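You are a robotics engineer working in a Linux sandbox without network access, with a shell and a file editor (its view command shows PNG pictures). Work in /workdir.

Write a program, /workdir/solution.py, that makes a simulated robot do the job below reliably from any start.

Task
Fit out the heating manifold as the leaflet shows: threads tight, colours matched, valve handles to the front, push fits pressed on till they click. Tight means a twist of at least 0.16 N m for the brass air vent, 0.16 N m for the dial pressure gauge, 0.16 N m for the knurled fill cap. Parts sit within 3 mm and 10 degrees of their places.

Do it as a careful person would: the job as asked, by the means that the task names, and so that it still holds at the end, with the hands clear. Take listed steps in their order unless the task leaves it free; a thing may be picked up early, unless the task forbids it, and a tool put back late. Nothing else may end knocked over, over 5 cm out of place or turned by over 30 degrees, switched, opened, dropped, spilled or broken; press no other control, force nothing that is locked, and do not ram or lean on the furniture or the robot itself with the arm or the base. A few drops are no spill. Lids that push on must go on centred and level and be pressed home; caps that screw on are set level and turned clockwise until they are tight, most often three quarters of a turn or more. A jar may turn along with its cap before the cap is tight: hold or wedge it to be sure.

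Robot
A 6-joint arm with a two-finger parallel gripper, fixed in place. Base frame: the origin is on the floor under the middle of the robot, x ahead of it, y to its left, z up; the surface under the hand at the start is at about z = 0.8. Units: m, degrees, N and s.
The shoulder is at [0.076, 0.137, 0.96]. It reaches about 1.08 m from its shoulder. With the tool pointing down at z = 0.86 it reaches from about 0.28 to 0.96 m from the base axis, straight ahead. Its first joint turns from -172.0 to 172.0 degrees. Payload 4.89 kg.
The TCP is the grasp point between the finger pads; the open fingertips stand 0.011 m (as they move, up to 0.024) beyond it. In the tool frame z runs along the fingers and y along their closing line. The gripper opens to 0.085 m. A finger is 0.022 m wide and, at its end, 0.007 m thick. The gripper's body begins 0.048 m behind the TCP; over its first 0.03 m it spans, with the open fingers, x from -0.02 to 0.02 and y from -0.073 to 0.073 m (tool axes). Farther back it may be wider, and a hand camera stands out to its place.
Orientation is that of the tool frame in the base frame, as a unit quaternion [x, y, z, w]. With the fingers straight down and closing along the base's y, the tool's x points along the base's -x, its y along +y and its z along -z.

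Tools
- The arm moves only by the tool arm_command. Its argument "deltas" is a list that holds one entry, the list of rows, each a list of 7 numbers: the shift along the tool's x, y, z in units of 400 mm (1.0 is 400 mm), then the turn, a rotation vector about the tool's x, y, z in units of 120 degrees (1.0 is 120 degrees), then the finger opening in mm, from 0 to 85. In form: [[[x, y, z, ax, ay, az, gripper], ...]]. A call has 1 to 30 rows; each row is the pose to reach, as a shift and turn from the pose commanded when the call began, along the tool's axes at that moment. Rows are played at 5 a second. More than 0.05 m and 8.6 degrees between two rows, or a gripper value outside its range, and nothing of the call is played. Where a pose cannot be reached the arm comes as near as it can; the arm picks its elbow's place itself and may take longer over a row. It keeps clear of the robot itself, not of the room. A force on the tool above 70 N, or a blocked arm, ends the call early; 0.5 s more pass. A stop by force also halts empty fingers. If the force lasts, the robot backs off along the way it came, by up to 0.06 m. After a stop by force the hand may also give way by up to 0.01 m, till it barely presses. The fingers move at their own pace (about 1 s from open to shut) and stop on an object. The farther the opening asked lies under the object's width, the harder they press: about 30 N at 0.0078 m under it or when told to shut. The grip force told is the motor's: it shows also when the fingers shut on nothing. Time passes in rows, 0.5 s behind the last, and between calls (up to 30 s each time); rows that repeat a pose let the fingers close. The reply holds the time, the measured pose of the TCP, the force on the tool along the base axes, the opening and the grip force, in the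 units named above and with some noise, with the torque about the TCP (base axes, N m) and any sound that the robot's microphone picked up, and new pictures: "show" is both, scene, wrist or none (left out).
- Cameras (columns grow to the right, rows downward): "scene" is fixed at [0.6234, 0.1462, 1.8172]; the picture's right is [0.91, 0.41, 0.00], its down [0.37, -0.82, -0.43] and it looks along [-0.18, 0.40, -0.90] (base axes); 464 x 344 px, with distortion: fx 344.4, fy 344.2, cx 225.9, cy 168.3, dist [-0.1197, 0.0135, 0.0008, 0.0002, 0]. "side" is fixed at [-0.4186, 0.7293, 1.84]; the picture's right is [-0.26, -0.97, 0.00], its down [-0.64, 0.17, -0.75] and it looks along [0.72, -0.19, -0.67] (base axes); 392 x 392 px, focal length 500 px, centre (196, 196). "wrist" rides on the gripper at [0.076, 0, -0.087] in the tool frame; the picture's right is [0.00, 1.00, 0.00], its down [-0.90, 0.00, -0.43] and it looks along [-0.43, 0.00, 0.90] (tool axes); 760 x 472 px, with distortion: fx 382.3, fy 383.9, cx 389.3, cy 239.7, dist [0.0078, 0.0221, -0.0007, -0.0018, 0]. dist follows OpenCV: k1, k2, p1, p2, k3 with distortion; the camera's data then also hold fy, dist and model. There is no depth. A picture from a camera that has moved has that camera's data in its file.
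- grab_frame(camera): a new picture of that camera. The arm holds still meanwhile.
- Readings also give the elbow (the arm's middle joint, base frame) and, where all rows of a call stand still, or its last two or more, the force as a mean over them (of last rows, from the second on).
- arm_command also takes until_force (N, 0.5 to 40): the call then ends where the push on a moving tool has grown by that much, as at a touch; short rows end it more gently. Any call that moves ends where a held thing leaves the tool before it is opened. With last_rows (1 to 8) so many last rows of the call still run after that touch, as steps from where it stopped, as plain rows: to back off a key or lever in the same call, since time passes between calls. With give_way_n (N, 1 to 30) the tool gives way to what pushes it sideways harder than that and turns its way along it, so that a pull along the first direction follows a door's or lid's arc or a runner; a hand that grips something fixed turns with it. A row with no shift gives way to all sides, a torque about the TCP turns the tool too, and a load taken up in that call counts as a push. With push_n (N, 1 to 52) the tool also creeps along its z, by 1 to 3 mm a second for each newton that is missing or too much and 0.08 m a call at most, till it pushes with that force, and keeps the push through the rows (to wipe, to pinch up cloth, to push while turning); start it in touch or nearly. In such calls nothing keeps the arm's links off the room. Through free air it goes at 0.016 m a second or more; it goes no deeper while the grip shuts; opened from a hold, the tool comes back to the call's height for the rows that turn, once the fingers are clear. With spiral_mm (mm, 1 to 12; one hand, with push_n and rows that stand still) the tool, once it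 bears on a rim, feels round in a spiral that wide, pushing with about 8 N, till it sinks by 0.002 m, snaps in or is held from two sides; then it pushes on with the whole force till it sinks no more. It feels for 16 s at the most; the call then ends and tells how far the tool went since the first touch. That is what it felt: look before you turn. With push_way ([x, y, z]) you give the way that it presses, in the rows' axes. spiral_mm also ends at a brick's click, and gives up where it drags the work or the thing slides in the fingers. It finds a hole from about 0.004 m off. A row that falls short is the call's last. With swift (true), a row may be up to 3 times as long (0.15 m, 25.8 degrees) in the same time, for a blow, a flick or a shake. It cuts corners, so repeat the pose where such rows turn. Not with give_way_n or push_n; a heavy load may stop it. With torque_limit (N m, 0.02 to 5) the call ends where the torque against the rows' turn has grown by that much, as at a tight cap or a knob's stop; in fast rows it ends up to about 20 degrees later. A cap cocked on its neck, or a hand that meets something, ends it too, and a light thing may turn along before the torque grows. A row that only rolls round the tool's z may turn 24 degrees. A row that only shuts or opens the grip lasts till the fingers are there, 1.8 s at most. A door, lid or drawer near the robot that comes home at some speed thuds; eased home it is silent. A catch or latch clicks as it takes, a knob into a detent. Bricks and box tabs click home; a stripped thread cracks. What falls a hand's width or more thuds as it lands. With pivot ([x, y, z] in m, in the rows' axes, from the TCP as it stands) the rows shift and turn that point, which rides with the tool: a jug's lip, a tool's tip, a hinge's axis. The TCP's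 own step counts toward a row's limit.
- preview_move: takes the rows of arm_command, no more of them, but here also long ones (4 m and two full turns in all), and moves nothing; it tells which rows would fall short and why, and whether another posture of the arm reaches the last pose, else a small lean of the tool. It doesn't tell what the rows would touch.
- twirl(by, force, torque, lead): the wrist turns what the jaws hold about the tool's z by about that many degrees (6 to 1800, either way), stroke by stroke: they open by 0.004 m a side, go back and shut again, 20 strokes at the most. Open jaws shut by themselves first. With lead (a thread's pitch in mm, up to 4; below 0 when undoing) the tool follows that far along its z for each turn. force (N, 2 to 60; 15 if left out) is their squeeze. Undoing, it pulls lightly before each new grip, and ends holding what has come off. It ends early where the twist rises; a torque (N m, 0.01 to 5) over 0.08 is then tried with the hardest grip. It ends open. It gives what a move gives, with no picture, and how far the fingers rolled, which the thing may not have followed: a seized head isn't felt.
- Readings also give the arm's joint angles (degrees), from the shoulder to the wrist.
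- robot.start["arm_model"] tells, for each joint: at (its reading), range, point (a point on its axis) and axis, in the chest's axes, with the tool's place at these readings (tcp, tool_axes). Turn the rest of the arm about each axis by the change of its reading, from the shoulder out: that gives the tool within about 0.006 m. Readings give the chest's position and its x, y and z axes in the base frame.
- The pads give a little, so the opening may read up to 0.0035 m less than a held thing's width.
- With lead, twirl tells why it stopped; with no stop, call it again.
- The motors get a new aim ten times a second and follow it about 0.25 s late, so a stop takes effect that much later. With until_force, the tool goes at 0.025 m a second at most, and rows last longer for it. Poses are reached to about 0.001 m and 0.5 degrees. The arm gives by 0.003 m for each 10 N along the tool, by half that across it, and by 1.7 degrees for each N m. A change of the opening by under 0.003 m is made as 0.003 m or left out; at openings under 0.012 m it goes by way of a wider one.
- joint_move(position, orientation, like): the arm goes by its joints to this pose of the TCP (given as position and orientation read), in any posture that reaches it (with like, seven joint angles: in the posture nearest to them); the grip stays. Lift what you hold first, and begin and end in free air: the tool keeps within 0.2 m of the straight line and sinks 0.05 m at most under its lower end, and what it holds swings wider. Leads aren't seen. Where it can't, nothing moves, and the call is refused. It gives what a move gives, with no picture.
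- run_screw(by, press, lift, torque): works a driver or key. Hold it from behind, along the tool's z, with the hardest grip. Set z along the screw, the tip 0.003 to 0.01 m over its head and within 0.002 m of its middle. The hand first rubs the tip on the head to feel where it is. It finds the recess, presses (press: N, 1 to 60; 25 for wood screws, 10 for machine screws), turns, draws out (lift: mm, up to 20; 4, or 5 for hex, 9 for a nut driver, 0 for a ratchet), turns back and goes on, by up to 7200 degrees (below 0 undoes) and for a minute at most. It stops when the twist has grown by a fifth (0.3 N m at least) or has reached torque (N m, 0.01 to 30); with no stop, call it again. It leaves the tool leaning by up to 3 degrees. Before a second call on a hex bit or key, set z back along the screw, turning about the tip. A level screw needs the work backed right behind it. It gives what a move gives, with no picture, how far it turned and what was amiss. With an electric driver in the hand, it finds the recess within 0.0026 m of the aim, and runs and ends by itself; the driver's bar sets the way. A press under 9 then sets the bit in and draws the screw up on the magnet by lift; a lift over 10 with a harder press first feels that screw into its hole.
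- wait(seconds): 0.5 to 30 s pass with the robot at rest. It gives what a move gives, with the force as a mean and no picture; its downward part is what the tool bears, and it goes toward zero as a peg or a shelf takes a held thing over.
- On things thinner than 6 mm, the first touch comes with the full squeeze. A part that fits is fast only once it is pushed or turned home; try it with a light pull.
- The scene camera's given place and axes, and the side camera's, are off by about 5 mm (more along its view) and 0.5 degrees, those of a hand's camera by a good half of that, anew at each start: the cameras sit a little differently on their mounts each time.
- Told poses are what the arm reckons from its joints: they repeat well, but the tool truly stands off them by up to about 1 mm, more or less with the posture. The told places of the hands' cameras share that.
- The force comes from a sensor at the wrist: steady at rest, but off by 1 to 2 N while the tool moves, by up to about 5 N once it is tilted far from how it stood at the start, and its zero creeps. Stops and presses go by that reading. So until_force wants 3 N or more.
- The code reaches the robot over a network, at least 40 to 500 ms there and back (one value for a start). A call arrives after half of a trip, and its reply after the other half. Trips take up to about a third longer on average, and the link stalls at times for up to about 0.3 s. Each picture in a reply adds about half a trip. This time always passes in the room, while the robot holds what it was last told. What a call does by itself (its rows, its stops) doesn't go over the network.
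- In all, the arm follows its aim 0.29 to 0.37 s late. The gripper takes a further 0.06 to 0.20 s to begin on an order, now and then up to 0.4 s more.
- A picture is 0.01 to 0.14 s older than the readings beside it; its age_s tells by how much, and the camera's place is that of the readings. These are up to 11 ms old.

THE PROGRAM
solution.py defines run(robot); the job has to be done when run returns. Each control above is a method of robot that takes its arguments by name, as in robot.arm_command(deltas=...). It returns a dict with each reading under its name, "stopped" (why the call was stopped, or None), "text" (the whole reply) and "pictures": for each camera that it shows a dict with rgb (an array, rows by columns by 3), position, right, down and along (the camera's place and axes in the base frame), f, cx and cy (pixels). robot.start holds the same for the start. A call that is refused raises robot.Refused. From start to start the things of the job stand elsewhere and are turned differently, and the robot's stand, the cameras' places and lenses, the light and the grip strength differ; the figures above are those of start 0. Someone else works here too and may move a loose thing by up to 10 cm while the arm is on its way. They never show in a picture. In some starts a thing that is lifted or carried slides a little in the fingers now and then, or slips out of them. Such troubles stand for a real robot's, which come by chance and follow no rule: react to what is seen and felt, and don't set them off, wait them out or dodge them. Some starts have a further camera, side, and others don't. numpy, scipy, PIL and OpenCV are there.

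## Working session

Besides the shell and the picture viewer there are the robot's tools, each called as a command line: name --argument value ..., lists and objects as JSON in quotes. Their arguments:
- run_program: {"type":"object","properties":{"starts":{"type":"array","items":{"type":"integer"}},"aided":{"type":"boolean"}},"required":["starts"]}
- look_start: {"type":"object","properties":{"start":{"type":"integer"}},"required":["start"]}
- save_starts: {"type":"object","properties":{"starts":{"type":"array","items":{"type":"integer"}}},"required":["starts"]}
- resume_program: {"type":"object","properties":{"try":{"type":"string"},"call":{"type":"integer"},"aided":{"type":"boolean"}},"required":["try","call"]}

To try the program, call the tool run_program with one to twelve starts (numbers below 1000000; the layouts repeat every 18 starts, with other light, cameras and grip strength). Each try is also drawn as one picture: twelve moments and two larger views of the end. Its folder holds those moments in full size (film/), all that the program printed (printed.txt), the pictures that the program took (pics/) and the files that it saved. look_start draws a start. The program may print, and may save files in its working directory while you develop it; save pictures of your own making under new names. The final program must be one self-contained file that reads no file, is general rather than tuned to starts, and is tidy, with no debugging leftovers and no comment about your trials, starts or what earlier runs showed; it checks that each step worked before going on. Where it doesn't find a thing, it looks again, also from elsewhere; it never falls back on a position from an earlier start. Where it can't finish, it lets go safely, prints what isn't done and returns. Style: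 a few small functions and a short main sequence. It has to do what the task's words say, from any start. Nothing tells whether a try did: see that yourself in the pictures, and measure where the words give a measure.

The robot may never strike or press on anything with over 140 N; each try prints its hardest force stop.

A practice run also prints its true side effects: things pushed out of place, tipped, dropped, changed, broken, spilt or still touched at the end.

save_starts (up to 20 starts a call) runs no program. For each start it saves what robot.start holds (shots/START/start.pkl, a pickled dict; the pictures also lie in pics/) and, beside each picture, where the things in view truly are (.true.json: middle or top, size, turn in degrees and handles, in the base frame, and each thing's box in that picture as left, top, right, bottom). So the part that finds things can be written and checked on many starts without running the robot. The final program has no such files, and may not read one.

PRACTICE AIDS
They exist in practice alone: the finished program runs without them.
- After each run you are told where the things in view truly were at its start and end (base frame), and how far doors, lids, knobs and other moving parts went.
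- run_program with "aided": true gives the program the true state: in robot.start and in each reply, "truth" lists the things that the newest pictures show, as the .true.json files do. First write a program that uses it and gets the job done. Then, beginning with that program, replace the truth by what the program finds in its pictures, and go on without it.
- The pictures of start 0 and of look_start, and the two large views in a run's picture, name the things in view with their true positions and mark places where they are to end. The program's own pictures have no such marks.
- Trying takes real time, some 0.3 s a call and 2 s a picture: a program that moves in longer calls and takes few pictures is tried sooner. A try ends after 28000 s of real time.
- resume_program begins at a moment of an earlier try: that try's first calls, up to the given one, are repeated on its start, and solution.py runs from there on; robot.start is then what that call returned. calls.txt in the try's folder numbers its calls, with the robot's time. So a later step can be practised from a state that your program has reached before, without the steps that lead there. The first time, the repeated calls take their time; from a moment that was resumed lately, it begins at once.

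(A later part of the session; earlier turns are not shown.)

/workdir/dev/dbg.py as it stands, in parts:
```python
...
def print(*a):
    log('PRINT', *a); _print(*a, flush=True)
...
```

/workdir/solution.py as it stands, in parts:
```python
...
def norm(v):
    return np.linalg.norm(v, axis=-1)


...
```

run_program --starts '[174,176,163,164,166,167,168,170]' --aided false

```text
start 174: the program ran to its end; ended at 2152 s after 742 calls; force stops 0; side effects: none; picture: runs/027_start174/film.png
truly, at the start (base frame, m): brass air vent middle [0.415, 0.726, 0.825], turned -3.0 degrees; dial pressure gauge middle [0.513, 0.462, 0.831], turned 168.0 degrees; knurled fill cap middle [0.581, 0.306, 0.817], turned -47.0 degrees; red push fit valve middle [0.443, 0.672, 0.839], turned -45.0 degrees; blue push fit valve middle [0.466, 0.738, 0.82], turned 163.0 degrees; yellow push fit valve middle [0.394, 0.623, 0.839], turned -45.0 degrees; red banded pipe tail middle [0.852, 0.35, 0.854], turned -45.0 degrees; blue banded pipe tail middle [0.774, 0.272, 0.854], turned -45.0 degrees; yellow banded pipe tail middle [0.813, 0.311, 0.854], turned -45.0 degrees; white push fit cap middle [0.5, 0.314, 0.813], turned 39.0 degrees; white push fit cap middle [0.702, 0.305, 0.822], turned -104.0 degrees; white push fit cap middle [0.794, 0.141, 0.812], turned 48.0 degrees; drill driver chuck middle [0.373, 0.811, 1.007], turned to -0.0 degrees (shut 0.0, open 360.0)
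truly, at the end (base frame, m): brass air vent middle [0.531, 0.594, 0.903], turned -138.0 degrees; dial pressure gauge middle [0.695, 0.43, 0.891], turned -123.0 degrees; knurled fill cap middle [0.736, 0.389, 0.881], turned -82.0 degrees; red push fit valve middle [0.568, 0.549, 0.903], turned -46.0 degrees; blue push fit valve middle [0.609, 0.508, 0.903], turned -44.0 degrees; yellow push fit valve middle [0.65, 0.467, 0.903], turned -45.0 degrees; red banded pipe tail middle [0.572, 0.553, 0.958], turned -48.0 degrees; blue banded pipe tail middle [0.613, 0.512, 0.958], turned -81.0 degrees; yellow banded pipe tail middle [0.655, 0.471, 0.958], turned -34.0 degrees; white push fit cap middle [0.572, 0.553, 0.996], turned 44.0 degrees; white push fit cap middle [0.613, 0.512, 0.997], turned -111.0 degrees; white push fit cap middle [0.655, 0.472, 0.996], turned 166.0 degrees; heating manifold middle [0.633, 0.492, 0.851], turned -45.0 degrees; manifold kit board middle [0.608, 0.467, 0.819], turned -45.0 degrees; manifold leaflet middle [0.8, 0.654, 0.933], turned -46.0 degrees; arbor press ram middle [0.993, 0.385, 0.99], slid to -0.0 (shut 0.0, open 0.04)
truly, parts that move: drill driver chuck turns from 0 (shut) to 360 (open) degrees: -0 at the start, -0 to -0 on the way, -0 at the end; arbor press ram slides from 0 (shut) to 40 (open) mm: -0 at the start, -0 to -0 on the way, -0 at the end; drill driver trigger slides from 0 (shut) to 8 (open) mm: -0 at the start, -0 to -0 on the way, -0 at the end; drill driver battery release button slides from 0 (shut) to 4 (open) mm: -0 at the start, -0 to -0 on the way, -0 at the end; arbor press lever turns from 0 (shut) to 100 (open) degrees: -0 at the start, -0 to -0 on the way, -0 at the end; glue gun switch turns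 from -8 (shut) to 8 (open) degrees: -8 at the start, -8 to -8 on the way, -8 at the end; smoke detector test button slides from 0 (shut) to 4 (open) mm: -0 at the start, -0 to -0 on the way, -0 at the end; glue gun trigger slides from 0 (shut) to 12 (open) mm: -0 at the start, -0 to -0 on the way, -0 at the end
blue valve: it did not click
blue valve: it sat askew
cap on the yellow tail: the fingers met something on their way in
cap on the yellow tail: there is no way to take it
cap on the yellow tail: the fingers met something on their way in
The manifold is fitted out.

start 176: the program ran to its end; ended at 1340 s after 436 calls; force stops 0; side effects: none; picture: runs/027_start176/film.png
truly, at the start (base frame, m): brass air vent middle [0.307, 0.63, 0.825], turned -88.0 degrees; dial pressure gauge middle [0.312, 0.528, 0.817], turned 32.0 degrees; knurled fill cap middle [0.398, 0.465, 0.813], turned -14.0 degrees; red push fit valve middle [0.373, 0.743, 0.839], turned -45.0 degrees; blue push fit valve middle [0.422, 0.793, 0.839], turned -45.0 degrees; yellow push fit valve middle [0.323, 0.694, 0.839], turned -45.0 degrees; red banded pipe tail middle [0.781, 0.421, 0.854], turned -45.0 degrees; blue banded pipe tail middle [0.704, 0.343, 0.854], turned -45.0 degrees; yellow banded pipe tail middle [0.742, 0.382, 0.854], turned -45.0 degrees; white push fit cap middle [0.524, 0.383, 0.822], turned -89.0 degrees; white push fit cap middle [0.626, 0.365, 0.822], turned 40.0 degrees; white push fit cap middle [0.571, 0.279, 0.812], turned -59.0 degrees
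truly, at the end (base frame, m): brass air vent middle [0.46, 0.665, 0.903], turned -141.0 degrees; dial pressure gauge middle [0.624, 0.5, 0.891], turned 32.0 degrees; knurled fill cap middle [0.665, 0.459, 0.881], turned -65.0 degrees; red push fit valve middle [0.497, 0.619, 0.903], turned -45.0 degrees; blue push fit valve middle [0.537, 0.578, 0.903], turned -45.0 degrees; yellow push fit valve middle [0.578, 0.537, 0.903], turned -45.0 degrees; red banded pipe tail middle [0.501, 0.624, 0.958], turned -60.0 degrees; blue banded pipe tail middle [0.542, 0.583, 0.958], turned -58.0 degrees; yellow banded pipe tail middle [0.583, 0.541, 0.958], turned -61.0 degrees; white push fit cap middle [0.501, 0.623, 0.997], turned -77.0 degrees; white push fit cap middle [0.583, 0.541, 0.996], turned 40.0 degrees; white push fit cap middle [0.542, 0.583, 0.996], turned -86.0 degrees; heating manifold middle [0.562, 0.562, 0.851], turned -45.0 degrees; manifold kit board middle [0.537, 0.537, 0.819], turned -45.0 degrees; manifold leaflet middle [0.738, 0.697, 0.933], turned -45.0 degrees; arbor press ram middle [0.923, 0.456, 0.99], slid to -0.0 (shut 0.0, open 0.04)
truly, parts that move: arbor press ram slides from 0 (shut) to 40 (open) mm: -0 at the start, -0 to -0 on the way, -0 at the end; drill driver chuck turns from 0 (shut) to 360 (open) degrees: -0 at the start, -0 to -0 on the way, -0 at the end; drill driver trigger slides from 0 (shut) to 8 (open) mm: -0 at the start, -0 to -0 on the way, -0 at the end; drill driver direction switch slides from 0 (shut) to 8 (open) mm: 0 at the start, 0 to 0 on the way, 0 at the end; arbor press lever turns from 0 (shut) to 100 (open) degrees: -0 at the start, -0 to -0 on the way, -0 at the end; glue gun switch turns from -8 (shut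) to 8 (open) degrees: -8 at the start, -8 to -8 on the way, -8 at the end; smoke detector test button slides from 0 (shut) to 4 (open) mm: -0 at the start, -0 to -0 on the way, -0 at the end; glue gun trigger slides from 0 (shut) to 12 (open) mm: -0 at the start, -0 to -0 on the way, -0 at the end
The manifold is fitted out.

start 163: the program ran to its end; ended at 1226 s after 448 calls; force stops 0; side effects: none; picture: runs/027_start163/film.png
truly, at the start (base frame, m): brass air vent middle [0.292, 0.517, 0.825], turned -35.0 degrees; dial pressure gauge middle [0.507, 0.419, 0.831], turned 53.0 degrees; knurled fill cap middle [0.407, 0.305, 0.808], turned 101.0 degrees; red push fit valve middle [0.337, 0.708, 0.839], turned -45.0 degrees; blue push fit valve middle [0.387, 0.757, 0.839], turned -45.0 degrees; yellow push fit valve middle [0.288, 0.658, 0.839], turned -45.0 degrees; red banded pipe tail middle [0.746, 0.385, 0.854], turned -45.0 degrees; blue banded pipe tail middle [0.668, 0.308, 0.854], turned -45.0 degrees; yellow banded pipe tail middle [0.707, 0.346, 0.854], turned -45.0 degrees; white push fit cap middle [0.365, 0.265, 0.813], turned -150.0 degrees; white push fit cap middle [0.561, 0.254, 0.822], turned 100.0 degrees; white push fit cap middle [0.532, 0.194, 0.813], turned 46.0 degrees; heating manifold middle [0.527, 0.527, 0.851], turned -45.0 degrees; manifold kit board middle [0.502, 0.502, 0.819], turned -45.0 degrees; green block battery middle [0.757, 0.219, 0.808], turned -45.0 degrees; arbor press ram middle [0.887, 0.421, 0.99], slid to -0.0 (shut 0.0, open 0.04)
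truly, at the end (base frame, m): brass air vent middle [0.425, 0.63, 0.903], turned -152.0 degrees; dial pressure gauge middle [0.589, 0.465, 0.891], turned 13.0 degrees; knurled fill cap middle [0.63, 0.424, 0.881], turned 60.0 degrees; red push fit valve middle [0.462, 0.584, 0.903], turned -44.0 degrees; blue push fit valve middle [0.503, 0.543, 0.903], turned -45.0 degrees; yellow push fit valve middle [0.543, 0.502, 0.903], turned -46.0 degrees; red banded pipe tail middle [0.466, 0.589, 0.958], turned -34.0 degrees; blue banded pipe tail middle [0.507, 0.547, 0.958], turned -57.0 degrees; yellow banded pipe tail middle [0.548, 0.506, 0.958], turned -52.0 degrees; white push fit cap middle [0.548, 0.506, 0.997], turned -121.0 degrees; white push fit cap middle [0.466, 0.589, 0.996], turned -141.0 degrees; white push fit cap middle [0.507, 0.547, 0.996], turned 73.0 degrees; heating manifold middle [0.527, 0.527, 0.851], turned -45.0 degrees; manifold kit board middle [0.502, 0.502, 0.819], turned -45.0 degrees; manifold leaflet middle [0.712, 0.673, 0.933], turned -44.0 degrees; drill driver chuck middle [0.267, 0.846, 1.007], turned to -0.0 degrees (shut 0.0, open 360.0)
truly, parts that move: arbor press ram slides from 0 (shut) to 40 (open) mm: -0 at the start, -0 to -0 on the way, -0 at the end; drill driver chuck turns from 0 (shut) to 360 (open) degrees: -0 at the start, -0 to -0 on the way, -0 at the end; drill driver trigger slides from 0 (shut) to 8 (open) mm: -0 at the start, -0 to -0 on the way, -0 at the end; drill driver battery release button slides from 0 (shut) to 4 (open) mm: -0 at the start, -0 to -0 on the way, -0 at the end; arbor press lever turns from 0 (shut) to 100 (open) degrees: -0 at the start, -0 to -0 on the way, -0 at the end; glue gun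 switch turns from -8 (shut) to 8 (open) degrees: -8 at the start, -8 to -8 on the way, -8 at the end; smoke detector test button slides from 0 (shut) to 4 (open) mm: -0 at the start, -0 to -0 on the way, -0 at the end; glue gun trigger slides from 0 (shut) to 12 (open) mm: -0 at the start, -0 to -0 on the way, -0 at the end
yellow valve: it sat askew
The manifold is fitted out.

start 164: the program ran to its end; ended at 1408 s after 499 calls; force stops 0; side effects: none; picture: runs/027_start164/film.png
truly, at the start (base frame, m): brass air vent middle [0.305, 0.531, 0.816], turned 51.0 degrees; dial pressure gauge middle [0.408, 0.544, 0.831], turned 83.0 degrees; knurled fill cap middle [0.492, 0.339, 0.808], turned 43.0 degrees; red push fit valve middle [0.443, 0.743, 0.839], turned -45.0 degrees; blue push fit valve middle [0.493, 0.793, 0.839], turned -45.0 degrees; yellow push fit valve middle [0.394, 0.694, 0.839], turned -45.0 degrees; red banded pipe tail middle [0.852, 0.421, 0.854], turned -45.0 degrees; blue banded pipe tail middle [0.774, 0.343, 0.854], turned -45.0 degrees; yellow banded pipe tail middle [0.813, 0.382, 0.854], turned -45.0 degrees; white push fit cap middle [0.529, 0.37, 0.813], turned -160.0 degrees; white push fit cap middle [0.767, 0.385, 0.822], turned 142.0 degrees; white push fit cap middle [0.773, 0.274, 0.822], turned 38.0 degrees
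truly, at the end (base frame, m): brass air vent middle [0.53, 0.665, 0.903], turned -33.0 degrees; dial pressure gauge middle [0.694, 0.501, 0.891], turned 132.0 degrees; knurled fill cap middle [0.735, 0.459, 0.881], turned -18.0 degrees; red push fit valve middle [0.567, 0.619, 0.903], turned -45.0 degrees; blue push fit valve middle [0.608, 0.578, 0.903], turned -46.0 degrees; yellow push fit valve middle [0.649, 0.537, 0.903], turned -45.0 degrees; red banded pipe tail middle [0.571, 0.624, 0.958], turned -53.0 degrees; blue banded pipe tail middle [0.612, 0.583, 0.958], turned -65.0 degrees; yellow banded pipe tail middle [0.653, 0.542, 0.958], turned -36.0 degrees; white push fit cap middle [0.571, 0.624, 0.997], turned -141.0 degrees; white push fit cap middle [0.612, 0.583, 0.996], turned 140.0 degrees; white push fit cap middle [0.653, 0.542, 0.996], turned 94.0 degrees; heating manifold middle [0.633, 0.562, 0.851], turned -45.0 degrees; manifold kit board middle [0.608, 0.537, 0.819], turned -45.0 degrees; manifold leaflet middle [0.794, 0.742, 0.933], turned -45.0 degrees; arbor press ram middle [0.993, 0.456, 0.99], slid to -0.0 (shut 0.0, open 0.04)
truly, parts that move: drill driver chuck turns from 0 (shut) to 360 (open) degrees: -0 at the start, -0 to -0 on the way, -0 at the end; arbor press ram slides from 0 (shut) to 40 (open) mm: -0 at the start, -0 to -0 on the way, -0 at the end; drill driver trigger slides from 0 (shut) to 8 (open) mm: -0 at the start, -0 to -0 on the way, -0 at the end; arbor press lever turns from 0 (shut) to 100 (open) degrees: -0 at the start, -0 to -0 on the way, -0 at the end; glue gun switch turns from -8 (shut) to 8 (open) degrees: -8 at the start, -8 to -8 on the way, -8 at the end; smoke detector test button slides from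 0 (shut) to 4 (open) mm: -0 at the start, -0 to -0 on the way, -0 at the end; glue gun trigger slides from 0 (shut) to 12 (open) mm: -0 at the start, -0 to -0 on the way, -0 at the end; drill driver direction switch slides from 0 (shut) to 8 (open) mm: 0 at the start, 0 to 0 on the way, 0 at the end
cap on the red tail: it is hidden or has moved
cap on the red tail: it is not where it was looked for
The manifold is fitted out.

start 166: the program ran to its end; ended at 1282 s after 451 calls; force stops 0; side effects: none; picture: runs/027_start166/film.png
truly, at the start (base frame, m): brass air vent middle [0.427, 0.735, 0.825], turned 173.0 degrees; dial pressure gauge middle [0.405, 0.419, 0.831], turned 104.0 degrees; knurled fill cap middle [0.56, 0.301, 0.817], turned 171.0 degrees; red push fit valve middle [0.408, 0.637, 0.839], turned -45.0 degrees; blue push fit valve middle [0.457, 0.687, 0.839], turned -45.0 degrees; yellow push fit valve middle [0.359, 0.588, 0.839], turned -45.0 degrees; red banded pipe tail middle [0.817, 0.315, 0.854], turned -45.0 degrees; blue banded pipe tail middle [0.739, 0.237, 0.854], turned -45.0 degrees; yellow banded pipe tail middle [0.778, 0.276, 0.854], turned -45.0 degrees; white push fit cap middle [0.49, 0.268, 0.813], turned 168.0 degrees; white push fit cap middle [0.684, 0.24, 0.822], turned 150.0 degrees; white push fit cap middle [0.717, 0.074, 0.812], turned -164.0 degrees; heating manifold middle [0.598, 0.456, 0.851], turned -45.0 degrees; drill driver chuck middle [0.337, 0.776, 1.007], turned to -0.0 degrees (shut 0.0, open 360.0); manifold kit board middle [0.573, 0.431, 0.819], turned -45.0 degrees
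truly, at the end (base frame, m): brass air vent middle [0.495, 0.559, 0.903], turned -133.0 degrees; dial pressure gauge middle [0.658, 0.394, 0.891], turned 104.0 degrees; knurled fill cap middle [0.699, 0.353, 0.881], turned 155.0 degrees; red push fit valve middle [0.531, 0.514, 0.903], turned -46.0 degrees; blue push fit valve middle [0.572, 0.472, 0.903], turned -45.0 degrees; yellow push fit valve middle [0.613, 0.431, 0.903], turned -47.0 degrees; red banded pipe tail middle [0.536, 0.518, 0.958], turned -62.0 degrees; blue banded pipe tail middle [0.577, 0.477, 0.958], turned -61.0 degrees; yellow banded pipe tail middle [0.617, 0.435, 0.958], turned -50.0 degrees; white push fit cap middle [0.577, 0.477, 0.996], turned -157.0 degrees; white push fit cap middle [0.536, 0.518, 0.996], turned -159.0 degrees; white push fit cap middle [0.617, 0.435, 0.996], turned -108.0 degrees; heating manifold middle [0.597, 0.456, 0.851], turned -45.0 degrees; manifold kit board middle [0.573, 0.431, 0.819], turned -45.0 degrees; manifold leaflet middle [0.747, 0.622, 0.933], turned -45.0 degrees; drill driver chuck middle [0.337, 0.776, 1.007], turned to -0.0 degrees (shut 0.0, open 360.0)
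truly, parts that move: drill driver chuck turns from 0 (shut) to 360 (open) degrees: -0 at the start, -0 to -0 on the way, -0 at the end; arbor press ram slides from 0 (shut) to 40 (open) mm: -0 at the start, -0 to -0 on the way, -0 at the end; drill driver trigger slides from 0 (shut) to 8 (open) mm: -0 at the start, -0 to -0 on the way, -0 at the end; arbor press lever turns from 0 (shut) to 100 (open) degrees: -0 at the start, -0 to -0 on the way, -0 at the end; glue gun switch turns from -8 (shut) to 8 (open) degrees: -8 at the start, -8 to -8 on the way, -8 at the end; smoke detector test button slides from 0 (shut) to 4 (open) mm: -0 at the start, -0 to -0 on the way, -0 at the end; glue gun trigger slides from 0 (shut) to 12 (open) mm: -0 at the start, -0 to -0 on the way, -0 at the end; drill driver direction switch slides from 0 (shut) to 8 (open) mm: 0 at the start, 0 to 0 on the way, 0 at the end
The manifold is fitted out.

start 167: the program ran to its end; ended at 1202 s after 426 calls; force stops 0; side effects: none; picture: runs/027_start167/film.png
truly, at the start (base frame, m): brass air vent middle [0.509, 0.578, 0.844], turned -145.0 degrees; dial pressure gauge middle [0.358, 0.746, 0.831], turned 168.0 degrees; knurled fill cap middle [0.572, 0.476, 0.817], turned -157.0 degrees; red push fit valve middle [0.479, 0.779, 0.839], turned -45.0 degrees; blue push fit valve middle [0.528, 0.828, 0.839], turned -45.0 degrees; yellow push fit valve middle [0.429, 0.729, 0.839], turned -45.0 degrees; red banded pipe tail middle [0.887, 0.456, 0.854], turned -45.0 degrees; blue banded pipe tail middle [0.81, 0.378, 0.854], turned -45.0 degrees; yellow banded pipe tail middle [0.849, 0.417, 0.854], turned -45.0 degrees; white push fit cap middle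 [0.569, 0.404, 0.812], turned 135.0 degrees; white push fit cap middle [0.759, 0.39, 0.822], turned 0.0 degrees; white push fit cap middle [0.688, 0.293, 0.812], turned -48.0 degrees
truly, at the end (base frame, m): brass air vent middle [0.566, 0.7, 0.903], turned -50.0 degrees; dial pressure gauge middle [0.73, 0.536, 0.891], turned 70.0 degrees; knurled fill cap middle [0.771, 0.495, 0.881], turned 165.0 degrees; red push fit valve middle [0.602, 0.655, 0.903], turned -45.0 degrees; blue push fit valve middle [0.643, 0.613, 0.903], turned -46.0 degrees; yellow push fit valve middle [0.684, 0.572, 0.903], turned -45.0 degrees; red banded pipe tail middle [0.607, 0.659, 0.958], turned -27.0 degrees; blue banded pipe tail middle [0.648, 0.618, 0.958], turned 29.0 degrees; yellow banded pipe tail middle [0.689, 0.577, 0.958], turned -14.0 degrees; white push fit cap middle [0.607, 0.659, 0.996], turned -111.0 degrees; white push fit cap middle [0.648, 0.618, 0.996], turned 99.0 degrees; white push fit cap middle [0.689, 0.577, 0.996], turned 46.0 degrees; heating manifold middle [0.668, 0.597, 0.851], turned -45.0 degrees; manifold kit board middle [0.644, 0.573, 0.819], turned -45.0 degrees; manifold leaflet middle [0.821, 0.761, 0.933], turned -45.0 degrees; drill driver chuck middle [0.408, 0.917, 1.007], turned to -0.0 degrees (shut 0.0, open 360.0)
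truly, parts that move: arbor press ram slides from 0 (shut) to 40 (open) mm: -0 at the start, -0 to -0 on the way, -0 at the end; drill driver chuck turns from 0 (shut) to 360 (open) degrees: -0 at the start, -0 to -0 on the way, -0 at the end; drill driver trigger slides from 0 (shut) to 8 (open) mm: -0 at the start, -0 to -0 on the way, -0 at the end; drill driver direction switch slides from 0 (shut) to 8 (open) mm: 0 at the start, 0 to 0 on the way, 0 at the end; smoke detector test button slides from 0 (shut) to 4 (open) mm: -0 at the start, -0 to -0 on the way, -0 at the end; glue gun switch turns from -8 (shut) to 8 (open) degrees: -8 at the start, -8 to -8 on the way, -8 at the end; glue gun trigger slides from 0 (shut) to 12 (open) mm: -0 at the start, -0 to -0 on the way, -0 at the end; arbor press lever turns from 0 (shut) to 100 (open) degrees: -0 at the start, -0 to -0 on the way, -0 at the end
The manifold is fitted out.

start 168: the program ran to its end; ended at 1173 s after 425 calls; force stops 0; side effects: none; picture: runs/027_start168/film.png
truly, at the start (base frame, m): brass air vent middle [0.283, 0.68, 0.825], turned -106.0 degrees; dial pressure gauge middle [0.334, 0.602, 0.822], turned -69.0 degrees; knurled fill cap middle [0.539, 0.47, 0.817], turned 77.0 degrees; red push fit valve middle [0.373, 0.814, 0.839], turned -45.0 degrees; blue push fit valve middle [0.422, 0.863, 0.839], turned -45.0 degrees; yellow push fit valve middle [0.323, 0.764, 0.839], turned -45.0 degrees; red banded pipe tail middle [0.781, 0.491, 0.854], turned -45.0 degrees; blue banded pipe tail middle [0.704, 0.414, 0.854], turned -45.0 degrees; yellow banded pipe tail middle [0.742, 0.453, 0.854], turned -45.0 degrees; white push fit cap middle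 [0.454, 0.43, 0.813], turned 43.0 degrees; white push fit cap middle [0.545, 0.323, 0.813], turned -93.0 degrees; white push fit cap middle [0.648, 0.228, 0.813], turned 18.0 degrees
truly, at the end (base frame, m): brass air vent middle [0.46, 0.735, 0.903], turned -43.0 degrees; dial pressure gauge middle [0.624, 0.571, 0.891], turned -20.0 degrees; knurled fill cap middle [0.665, 0.53, 0.881], turned 22.0 degrees; red push fit valve middle [0.497, 0.69, 0.903], turned -45.0 degrees; blue push fit valve middle [0.538, 0.649, 0.903], turned -45.0 degrees; yellow push fit valve middle [0.578, 0.608, 0.903], turned -49.0 degrees; red banded pipe tail middle [0.501, 0.694, 0.958], turned -42.0 degrees; blue banded pipe tail middle [0.542, 0.653, 0.958], turned -51.0 degrees; yellow banded pipe tail middle [0.583, 0.612, 0.958], turned -44.0 degrees; white push fit cap middle [0.583, 0.612, 0.996], turned 50.0 degrees; white push fit cap middle [0.542, 0.653, 0.996], turned -66.0 degrees; white push fit cap middle [0.501, 0.694, 0.997], turned 46.0 degrees; heating manifold middle [0.562, 0.633, 0.851], turned -45.0 degrees; manifold kit board middle [0.537, 0.608, 0.819], turned -45.0 degrees; manifold leaflet middle [0.752, 0.777, 0.933], turned -43.0 degrees; arbor press ram middle [0.923, 0.527, 0.99], slid to -0.0 (shut 0.0, open 0.04)
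truly, parts that move: arbor press ram slides from 0 (shut) to 40 (open) mm: -0 at the start, -0 to -0 on the way, -0 at the end; drill driver chuck turns from 0 (shut) to 360 (open) degrees: -0 at the start, -0 to -0 on the way, -0 at the end; drill driver trigger slides from 0 (shut) to 8 (open) mm: -0 at the start, -0 to -0 on the way, -0 at the end; drill driver battery release button slides from 0 (shut) to 4 (open) mm: -0 at the start, -0 to -0 on the way, -0 at the end; arbor press lever turns from 0 (shut) to 100 (open) degrees: -0 at the start, -0 to -0 on the way, -0 at the end; glue gun switch turns from -8 (shut) to 8 (open) degrees: -8 at the start, -8 to -8 on the way, -8 at the end; smoke detector test button slides from 0 (shut) to 4 (open) mm: -0 at the start, -0 to -0 on the way, -0 at the end; glue gun trigger slides from 0 (shut) to 12 (open) mm: -0 at the start, -0 to -0 on the way, -0 at the end
The manifold is fitted out.

start 170: the program ran to its end; ended at 1179 s after 422 calls; force stops 0; side effects: none; picture: runs/027_start170/film.png
truly, at the start (base frame, m): brass air vent middle [0.204, 0.647, 0.825], turned -1.0 degrees; dial pressure gauge middle [0.147, 0.744, 0.831], turned -149.0 degrees; knurled fill cap middle [0.444, 0.368, 0.817], turned 53.0 degrees; red push fit valve middle [0.231, 0.743, 0.839], turned -45.0 degrees; blue push fit valve middle [0.281, 0.793, 0.839], turned -45.0 degrees; yellow push fit valve middle [0.182, 0.694, 0.839], turned -45.0 degrees; red banded pipe tail middle [0.64, 0.421, 0.854], turned -45.0 degrees; blue banded pipe tail middle [0.562, 0.343, 0.854], turned -45.0 degrees; yellow banded pipe tail middle [0.601, 0.382, 0.854], turned -45.0 degrees; white push fit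 cap middle [0.419, 0.325, 0.822], turned 31.0 degrees; white push fit cap middle [0.503, 0.353, 0.822], turned 116.0 degrees; white push fit cap middle [0.551, 0.282, 0.822], turned -102.0 degrees; manifold kit board middle [0.396, 0.537, 0.819], turned -45.0 degrees; heating manifold middle [0.421, 0.562, 0.851], turned -45.0 degrees; green block battery middle [0.651, 0.255, 0.808], turned -45.0 degrees; oak moulding middle [0.643, 0.163, 0.84], turned -45.0 degrees
truly, at the end (base frame, m): brass air vent middle [0.319, 0.664, 0.903], turned -122.0 degrees; dial pressure gauge middle [0.483, 0.5, 0.891], turned 167.0 degrees; knurled fill cap middle [0.524, 0.459, 0.881], turned 8.0 degrees; red push fit valve middle [0.355, 0.619, 0.903], turned -46.0 degrees; blue push fit valve middle [0.396, 0.578, 0.903], turned -46.0 degrees; yellow push fit valve middle [0.437, 0.537, 0.903], turned -45.0 degrees; red banded pipe tail middle [0.36, 0.623, 0.958], turned -22.0 degrees; blue banded pipe tail middle [0.401, 0.582, 0.958], turned -17.0 degrees; yellow banded pipe tail middle [0.442, 0.541, 0.958], turned -8.0 degrees; white push fit cap middle [0.401, 0.582, 0.996], turned 56.0 degrees; white push fit cap middle [0.442, 0.541, 0.997], turned 122.0 degrees; white push fit cap middle [0.36, 0.623, 0.996], turned -135.0 degrees; heating manifold middle [0.421, 0.562, 0.851], turned -45.0 degrees; manifold kit board middle [0.396, 0.537, 0.819], turned -45.0 degrees; manifold leaflet middle [0.574, 0.736, 0.933], turned -48.0 degrees; arbor press ram middle [0.781, 0.456, 0.99], slid to -0.0 (shut 0.0, open 0.04)
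truly, parts that move: drill driver chuck turns from 0 (shut) to 360 (open) degrees: -0 at the start, -0 to -0 on the way, -0 at the end; arbor press ram slides from 0 (shut) to 40 (open) mm: -0 at the start, -0 to -0 on the way, -0 at the end; drill driver battery release button slides from 0 (shut) to 4 (open) mm: -0 at the start, -0 to -0 on the way, -0 at the end; arbor press lever turns from 0 (shut) to 100 (open) degrees: -0 at the start, -0 to -0 on the way, -0 at the end; glue gun switch turns from -8 (shut) to 8 (open) degrees: -8 at the start, -8 to -8 on the way, -8 at the end; smoke detector test button slides from 0 (shut) to 4 (open) mm: -0 at the start, -0 to -0 on the way, -0 at the end; glue gun trigger slides from 0 (shut) to 12 (open) mm: -0 at the start, -0 to -0 on the way, -0 at the end; drill driver trigger slides from 0 (shut) to 8 (open) mm: -0 at the start, -0 to -0 on the way, -0 at the end
The manifold is fitted out.
```

```bash
cd /workdir; md5sum solution.py; ls runs/027_start174; cat runs/027_start174/printed.txt; for s in 160 161 162 165 169 171 172 175; do echo "== $s"; cat runs/026_start$s/printed.txt; done; grep -n -i -E "open\(|pickle|imwrite|debug|truth|start [0-9]|trial" solution.py
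```

```text
97c80bf6fdea535780abee93fd04d35e  solution.py
calls.txt
film
film.png
pics
printed.txt
solution.py
blue valve: it did not click
blue valve: it sat askew
cap on the yellow tail: the fingers met something on their way in
cap on the yellow tail: there is no way to take it
cap on the yellow tail: the fingers met something on their way in
The manifold is fitted out.
== 160
cap on the yellow tail: it sat askew
The manifold is fitted out.
== 161
fill cap: it slipped out of the fingers
red valve: it sat askew
The manifold is fitted out.
== 162
cap on the red tail: the arm was stopped on its way
The manifold is fitted out.
== 165
red valve: it did not click
red valve: it sat askew
The manifold is fitted out.
== 169
air vent: the fingers met something on their way in
The manifold is fitted out.
== 171
The manifold is fitted out.
== 172
The manifold is fitted out.
== 175
air vent: the fingers met something on their way in
air vent: the fingers met something on their way in
air vent: the fingers met something on their way in
air vent: the fingers met something on their way in
air vent: the fingers met something on their way in
yellow valve: it did not click
The manifold is fitted out.
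285:        trials = change + nudges
286:        poses, remounts = pivot @ step(trials[:, :6]) @ held, step(-change[6:]) @ step(trials[:, 6:])
```

View /workdir/runs/027_start174/film.png

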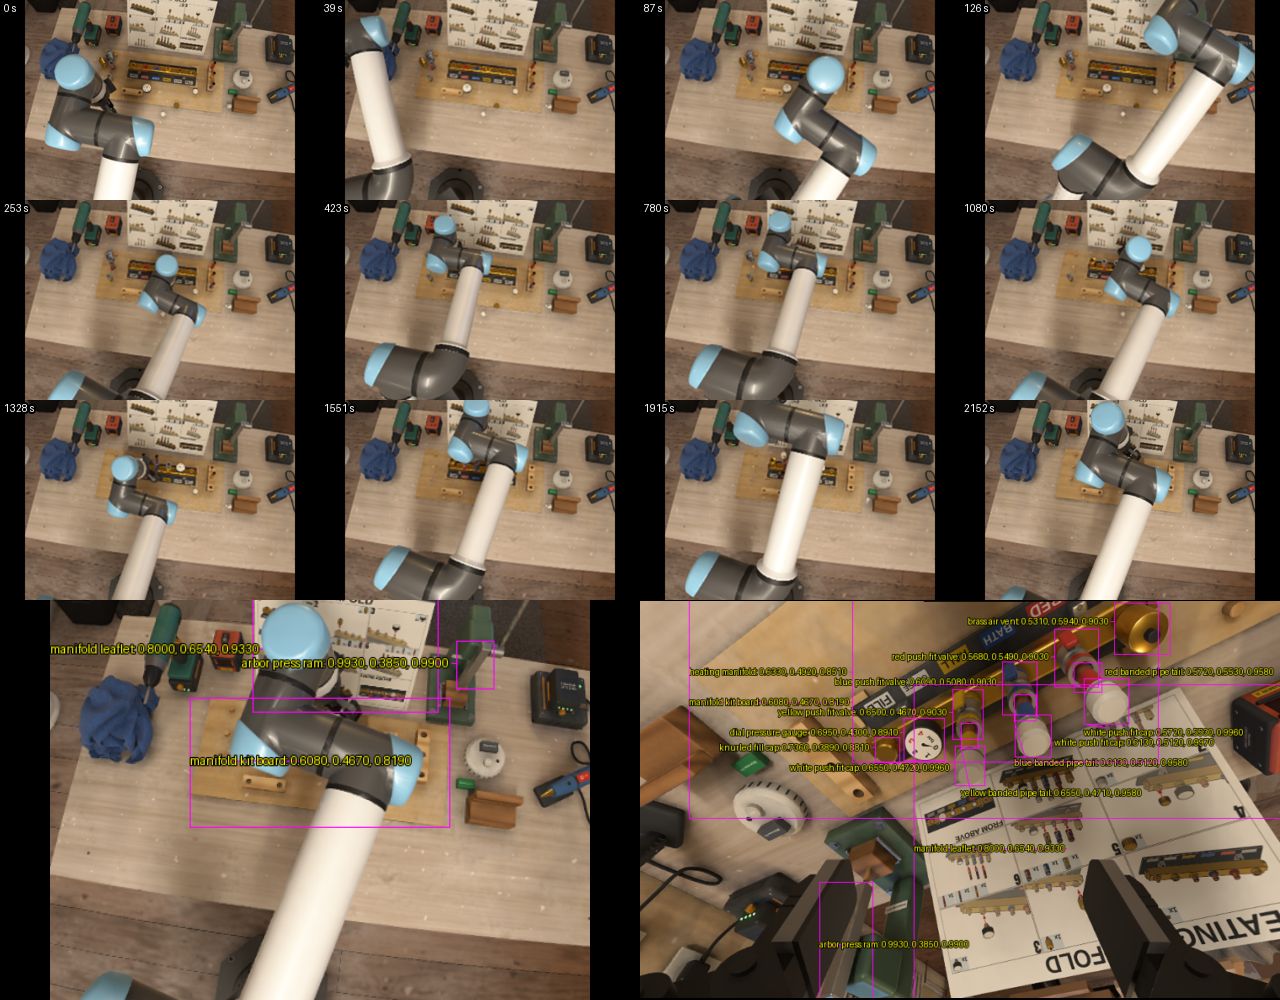

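```bash
cd /workdir; cat > /tmp/chk.py <<'EOF'
import numpy as np
R={
174:((.633,.492),[(.531,.594,.903),(.695,.43,.891),(.736,.389,.881)],[(.572,.553),(.613,.512),(.655,.471)],[-46,-44,-45]),
176:((.562,.562),[(.46,.665,.903),(.624,.5,.891),(.665,.459,.881)],[(.501,.624),(.542,.583),(.583,.541)],[-45,-45,-45]),
163:((.527,.527),[(.425,.63,.903),(.589,.465,.891),(.63,.424,.881)],[(.466,.589),(.507,.547),(.548,.506)],[-44,-45,-46]),
164:((.633,.562),[(.53,.665,.903),(.694,.501,.891),(.735,.459,.881)],[(.571,.624),(.612,.583),(.653,.542)],[-45,-46,-45]),
166:((.597,.456),[(.495,.559,.903),(.658,.394,.891),(.699,.353,.881)],[(.536,.518),(.577,.477),(.617,.435)],[-46,-45,-47]),
167:((.668,.597),[(.566,.7,.903),(.73,.536,.891),(.771,.495,.881)],[(.607,.659),(.648,.618),(.689,.577)],[-45,-46,-45]),
168:((.562,.633),[(.46,.735,.903),(.624,.571,.891),(.665,.53,.881)],[(.501,.694),(.542,.653),(.583,.612)],[-45,-45,-49]),
170:((.421,.562),[(.319,.664,.903),(.483,.5,.891),(.524,.459,.881)],[(.36,.623),(.401,.582),(.442,.541)],[-46,-46,-45])}
u=np.array([.7071,-.7071])
for s,(m,t,p,y) in R.items():
    e=[np.linalg.norm(np.array(a[:2])-(m+u*o))*1e3 for a,o in zip(t+p,[-.145,.087,.145,-.087,-.029,.029])]
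    print(s,'worst offset mm %.1f'%max(e),'worst handle deg',max(abs(v+45) for v in y))
EOF
python3 /tmp/chk.py; grep -n -B14 -A6 "stopped on its way" solution.py; grep -n -i -E "earlier|practice|tuned|layout|TODO|print\(" solution.py; head -30 solution.py
```

```text
174 worst offset mm 1.6 worst handle deg 1
176 worst offset mm 0.7 worst handle deg 0
163 worst offset mm 0.7 worst handle deg 1
164 worst offset mm 0.7 worst handle deg 1
166 worst offset mm 0.7 worst handle deg 2
167 worst offset mm 0.7 worst handle deg 1
168 worst offset mm 0.7 worst handle deg 4
170 worst offset mm 0.7 worst handle deg 1
915-            bent[1:-1] = bent[1:-1].clip(*JOINT_LIMITS)
916-            best = min(best, self.rated(room, bent), key=Route.cost)
917-        return best
918-
919-    def travel(self, room, goal):
920-        """Goes to the goal by a clear way, slowly near things."""
921-        end = joints_for(self.base, goal)
922-        if np.isnan(end[0]):
923-            raise Trouble("a pose is out of reach")
924-        way, gaps, _ = self.route(room, end)
925-        if self.held is None and gaps.min() < min(gaps[0], gaps[-1], 0) - 3 * MM:
926-            raise Trouble("there is no clear way")
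927-        options = {"until_force": 8} if gaps.min() < 2 * MM else {}
928-        if not self.follow(links_at(self.base, self.spaced(way, np.clip(gaps * 1.5, 0.012, 0.04))[1:])[3], **options):
929:            raise Trouble("the arm was stopped on its way")
930-        if norm(step_between(self.pose, goal) * np.repeat([1, 0.1], 3)) > 0.008:
931-            raise Trouble("the arm did not get to its goal")
932-
933-    def visit(self, room, target, distance, yaw=0, lean=0, opening=85 * MM):
934-        """Takes a picture of the target, from nearer the base or farther away if the place asked for is no good."""
935-        wish = (shift(target - origin(room.bench)) @ room.bench @ turn(Z, yaw) @ DOWN @ turn(Y, lean))
1107:            print(f"manifold: {trouble}")
1504:            return print(f"{part.name}: {trouble}")
1506:            print(f"{part.name}: {trouble}")
1515:        return print(f"Nothing is done: {trouble}")
1522:    print("Not done: " + ", ".join(left) if left else "The manifold is fitted out.")
"""Fit out a heating manifold: screw in vent, gauge and fill cap, then press on valves, tails and caps.

Poses are 4 x 4 matrices in the base frame, often stacked. The manifold's frame lies on its base plate, x along the
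ports and y away from the labels. A part's frame lies in the middle of its foot, z along its axis.
"""
from dataclasses import dataclass
from functools import cached_property
from itertools import product
from typing import NamedTuple

import cv2
import numpy as np
from scipy.optimize import least_squares
from scipy.spatial import cKDTree
from scipy.spatial.transform import Rotation

MM = 0.001
X, Y, Z = np.eye(3)


class Trouble(Exception):
    """A step did not work out."""


class HemmedIn(Trouble):
    """The fingers cannot get at a part."""


# ---------------------------------------------------------------- geometry
```

```bash
cd /workdir; grep -n -E "^def |^class " solution.py | wc -l; grep -n -A48 "^def screw_in\|^def screw" solution.py | head -90; tail -50 solution.py
```

```text
97
1383:def screw_tight(arm, bench, part):
1384-    """Turns the part from above until the twist has risen; undoes it if that comes too soon for a thread run home."""
1385-    shape, room, rolled = part.shape, bench.room(part), 0
1386-    top = bench.port(part, part.ready + max(shape.hold[0] + 0.005, shape.hold[1] - 0.016))
1387-    tools = top @ AZIMUTHS @ frame(tip_length(2 * shape.radius) * Z, X, -Z)
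1388-    strokes = tools[:, None] @ turn(Z, np.arange(0, 121, 30))
1389-    tool = tools[np.argmin(path_costs(arm, room, strokes, 2 * shape.radius + 0.014))]
1390-    arm.travel(bench.room(), shift(HOVER * Z) @ tool)
1391-    arm.grip(2 * shape.radius + SPARE)
1392-    arm.move(tool, 0.004, until_force=4)
1393-    while norm(origin(arm.pose) - origin(tool)) < 0.012 and rolled < 2500 and not part.fast:
1394-        reply = arm.twirl(by=720, force=15, torque=TWIST, lead=PITCH)
1395-        rolled += reply["fingers rolled"]
1396-        part.fast = "twist" in str(reply["stopped"]) and rolled > 500
1397-        if reply["stopped"] and not part.fast:
1398-            arm.twirl(by=-min(rolled + 360, 1800), force=30, lead=-PITCH)
1399-            arm.grip(2 * shape.radius + SPARE)
1400-            break
1401-    arm.move(shift(HOVER * Z) @ arm.pose, 0.01)
1402-    if not part.fast:
1403-        raise Trouble("its thread did not run home")
1404-
1405-
1406-def press_home(arm, bench, part):
1407-    """Presses on the part's top with shut fingers until it clicks."""
1408-    top = bench.port(part, part.ready + part.shape.length)
1409-    tools = top @ AZIMUTHS @ frame(0 * X, X, -Z) @ turn(X, np.array([[0], [-8], [8]])) @ shift(-tip_length(0) * Z)
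1410-    costs = path_costs(arm, bench.room(part), shift(np.outer([0, 0.02], Z)) @ tools[..., None, :, :], 0)
1411-    costs += np.array([[0], [1], [1]]) + angle(axis(tools, 0), axis(arm.pose, 0)) / 200
1412-    tool = tools[np.unravel_index(np.argmin(costs), costs.shape)]
1413-    arm.travel(bench.room(), shift(0.025 * Z) @ tool)
1414-    arm.grip(0)
1415-    for force in (28, 38):
1416-        arm.move(shift(-0.03 * Z) @ tool, 0.003, until_force=force)
1417-        arm.move(shift(0.02 * Z) @ tool, 0.01)
1418-        part.fast = "snap" in arm.heard
1419-        if part.fast:
1420-            return
1421-    if part.shape.handle is not None:  # only one end of a valve takes the port, so it must be upside down
1422-        part.pose = swung(part.shape, part.pose, turn(X, 180))
1423-    raise Trouble("it did not click")
1424-
1425-
1426-def set_straight(arm, bench, part, pose):
1427-    """Grips a part that sits askew at this pose, and moves it to where it belongs."""
1428-    goal, opening, (grasps, costs) = bench.port(part, part.seat), 2 * part.shape.radius + SPARE, grasps_on(part.shape)
1429-    paths = np.array([pose, goal])[:, None] @ grasps[:, :, None, None] @ shift(np.outer([0, 0.3, 1], -APPROACH * Z))
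1430-    paths = paths.reshape(*costs.shape, -1, 4, 4)
1431-    costs = costs + path_costs(arm, bench.room(part), paths, opening, np.isfinite(costs))
        survey(arm, bench)
    if part.pose is None:  # it is nowhere on the bench, so it may be caught at its port
        part.pose = bench.port(part, part.ready)
    views = inspect(arm, bench, part)
    grasp, goal, to_port = plan(arm, bench, part)
    pick(arm, bench, part, views, grasp)
    part.hemmed_in = 0
    (set_in if to_port else lay_down)(arm, bench, part, goal)


def fasten(arm, bench, part):
    """Screws or presses the part home. If that fails, it counts as loose again."""
    try:
        (screw_tight if part.threaded else press_home)(arm, bench, part)
    finally:
        part.in_port = part.fast


def install(arm, bench, part):
    """Takes the part from wherever it is to being seen fast in its place, in several goes if need be."""
    while not part.done and part.goes < GOES:
        part.goes += 1
        try:
            if not part.in_port:
                fetch(arm, bench, part)
            if part.in_port and not part.fast:
                fasten(arm, bench, part)
            if part.fast:
                for fitted in bench.below(part)[:1] + [part]:  # the valve may have turned under the part
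                    verify(arm, bench, fitted)
        except HemmedIn as trouble:  # the other parts of its step go first, which may make room
            return print(f"{part.name}: {trouble}")
        except (Trouble, arm.robot.Refused) as trouble:
            print(f"{part.name}: {trouble}")
            free_hand(arm, bench, part)


def run(robot):
    arm = Arm(robot)
    try:
        bench = find_manifold(arm)
    except (Trouble, robot.Refused) as trouble:
        return print(f"Nothing is done: {trouble}")
    for parts in bench.steps:
        for part in parts * GOES:
            if all(other.fast for other in bench.below(part)):
                install(arm, bench, part)
    arm.move(shift(0.05 * Z) @ arm.pose)
    left = [part.name for part in bench.parts if not part.done]
    print("Not done: " + ", ".join(left) if left else "The manifold is fitted out.")
```

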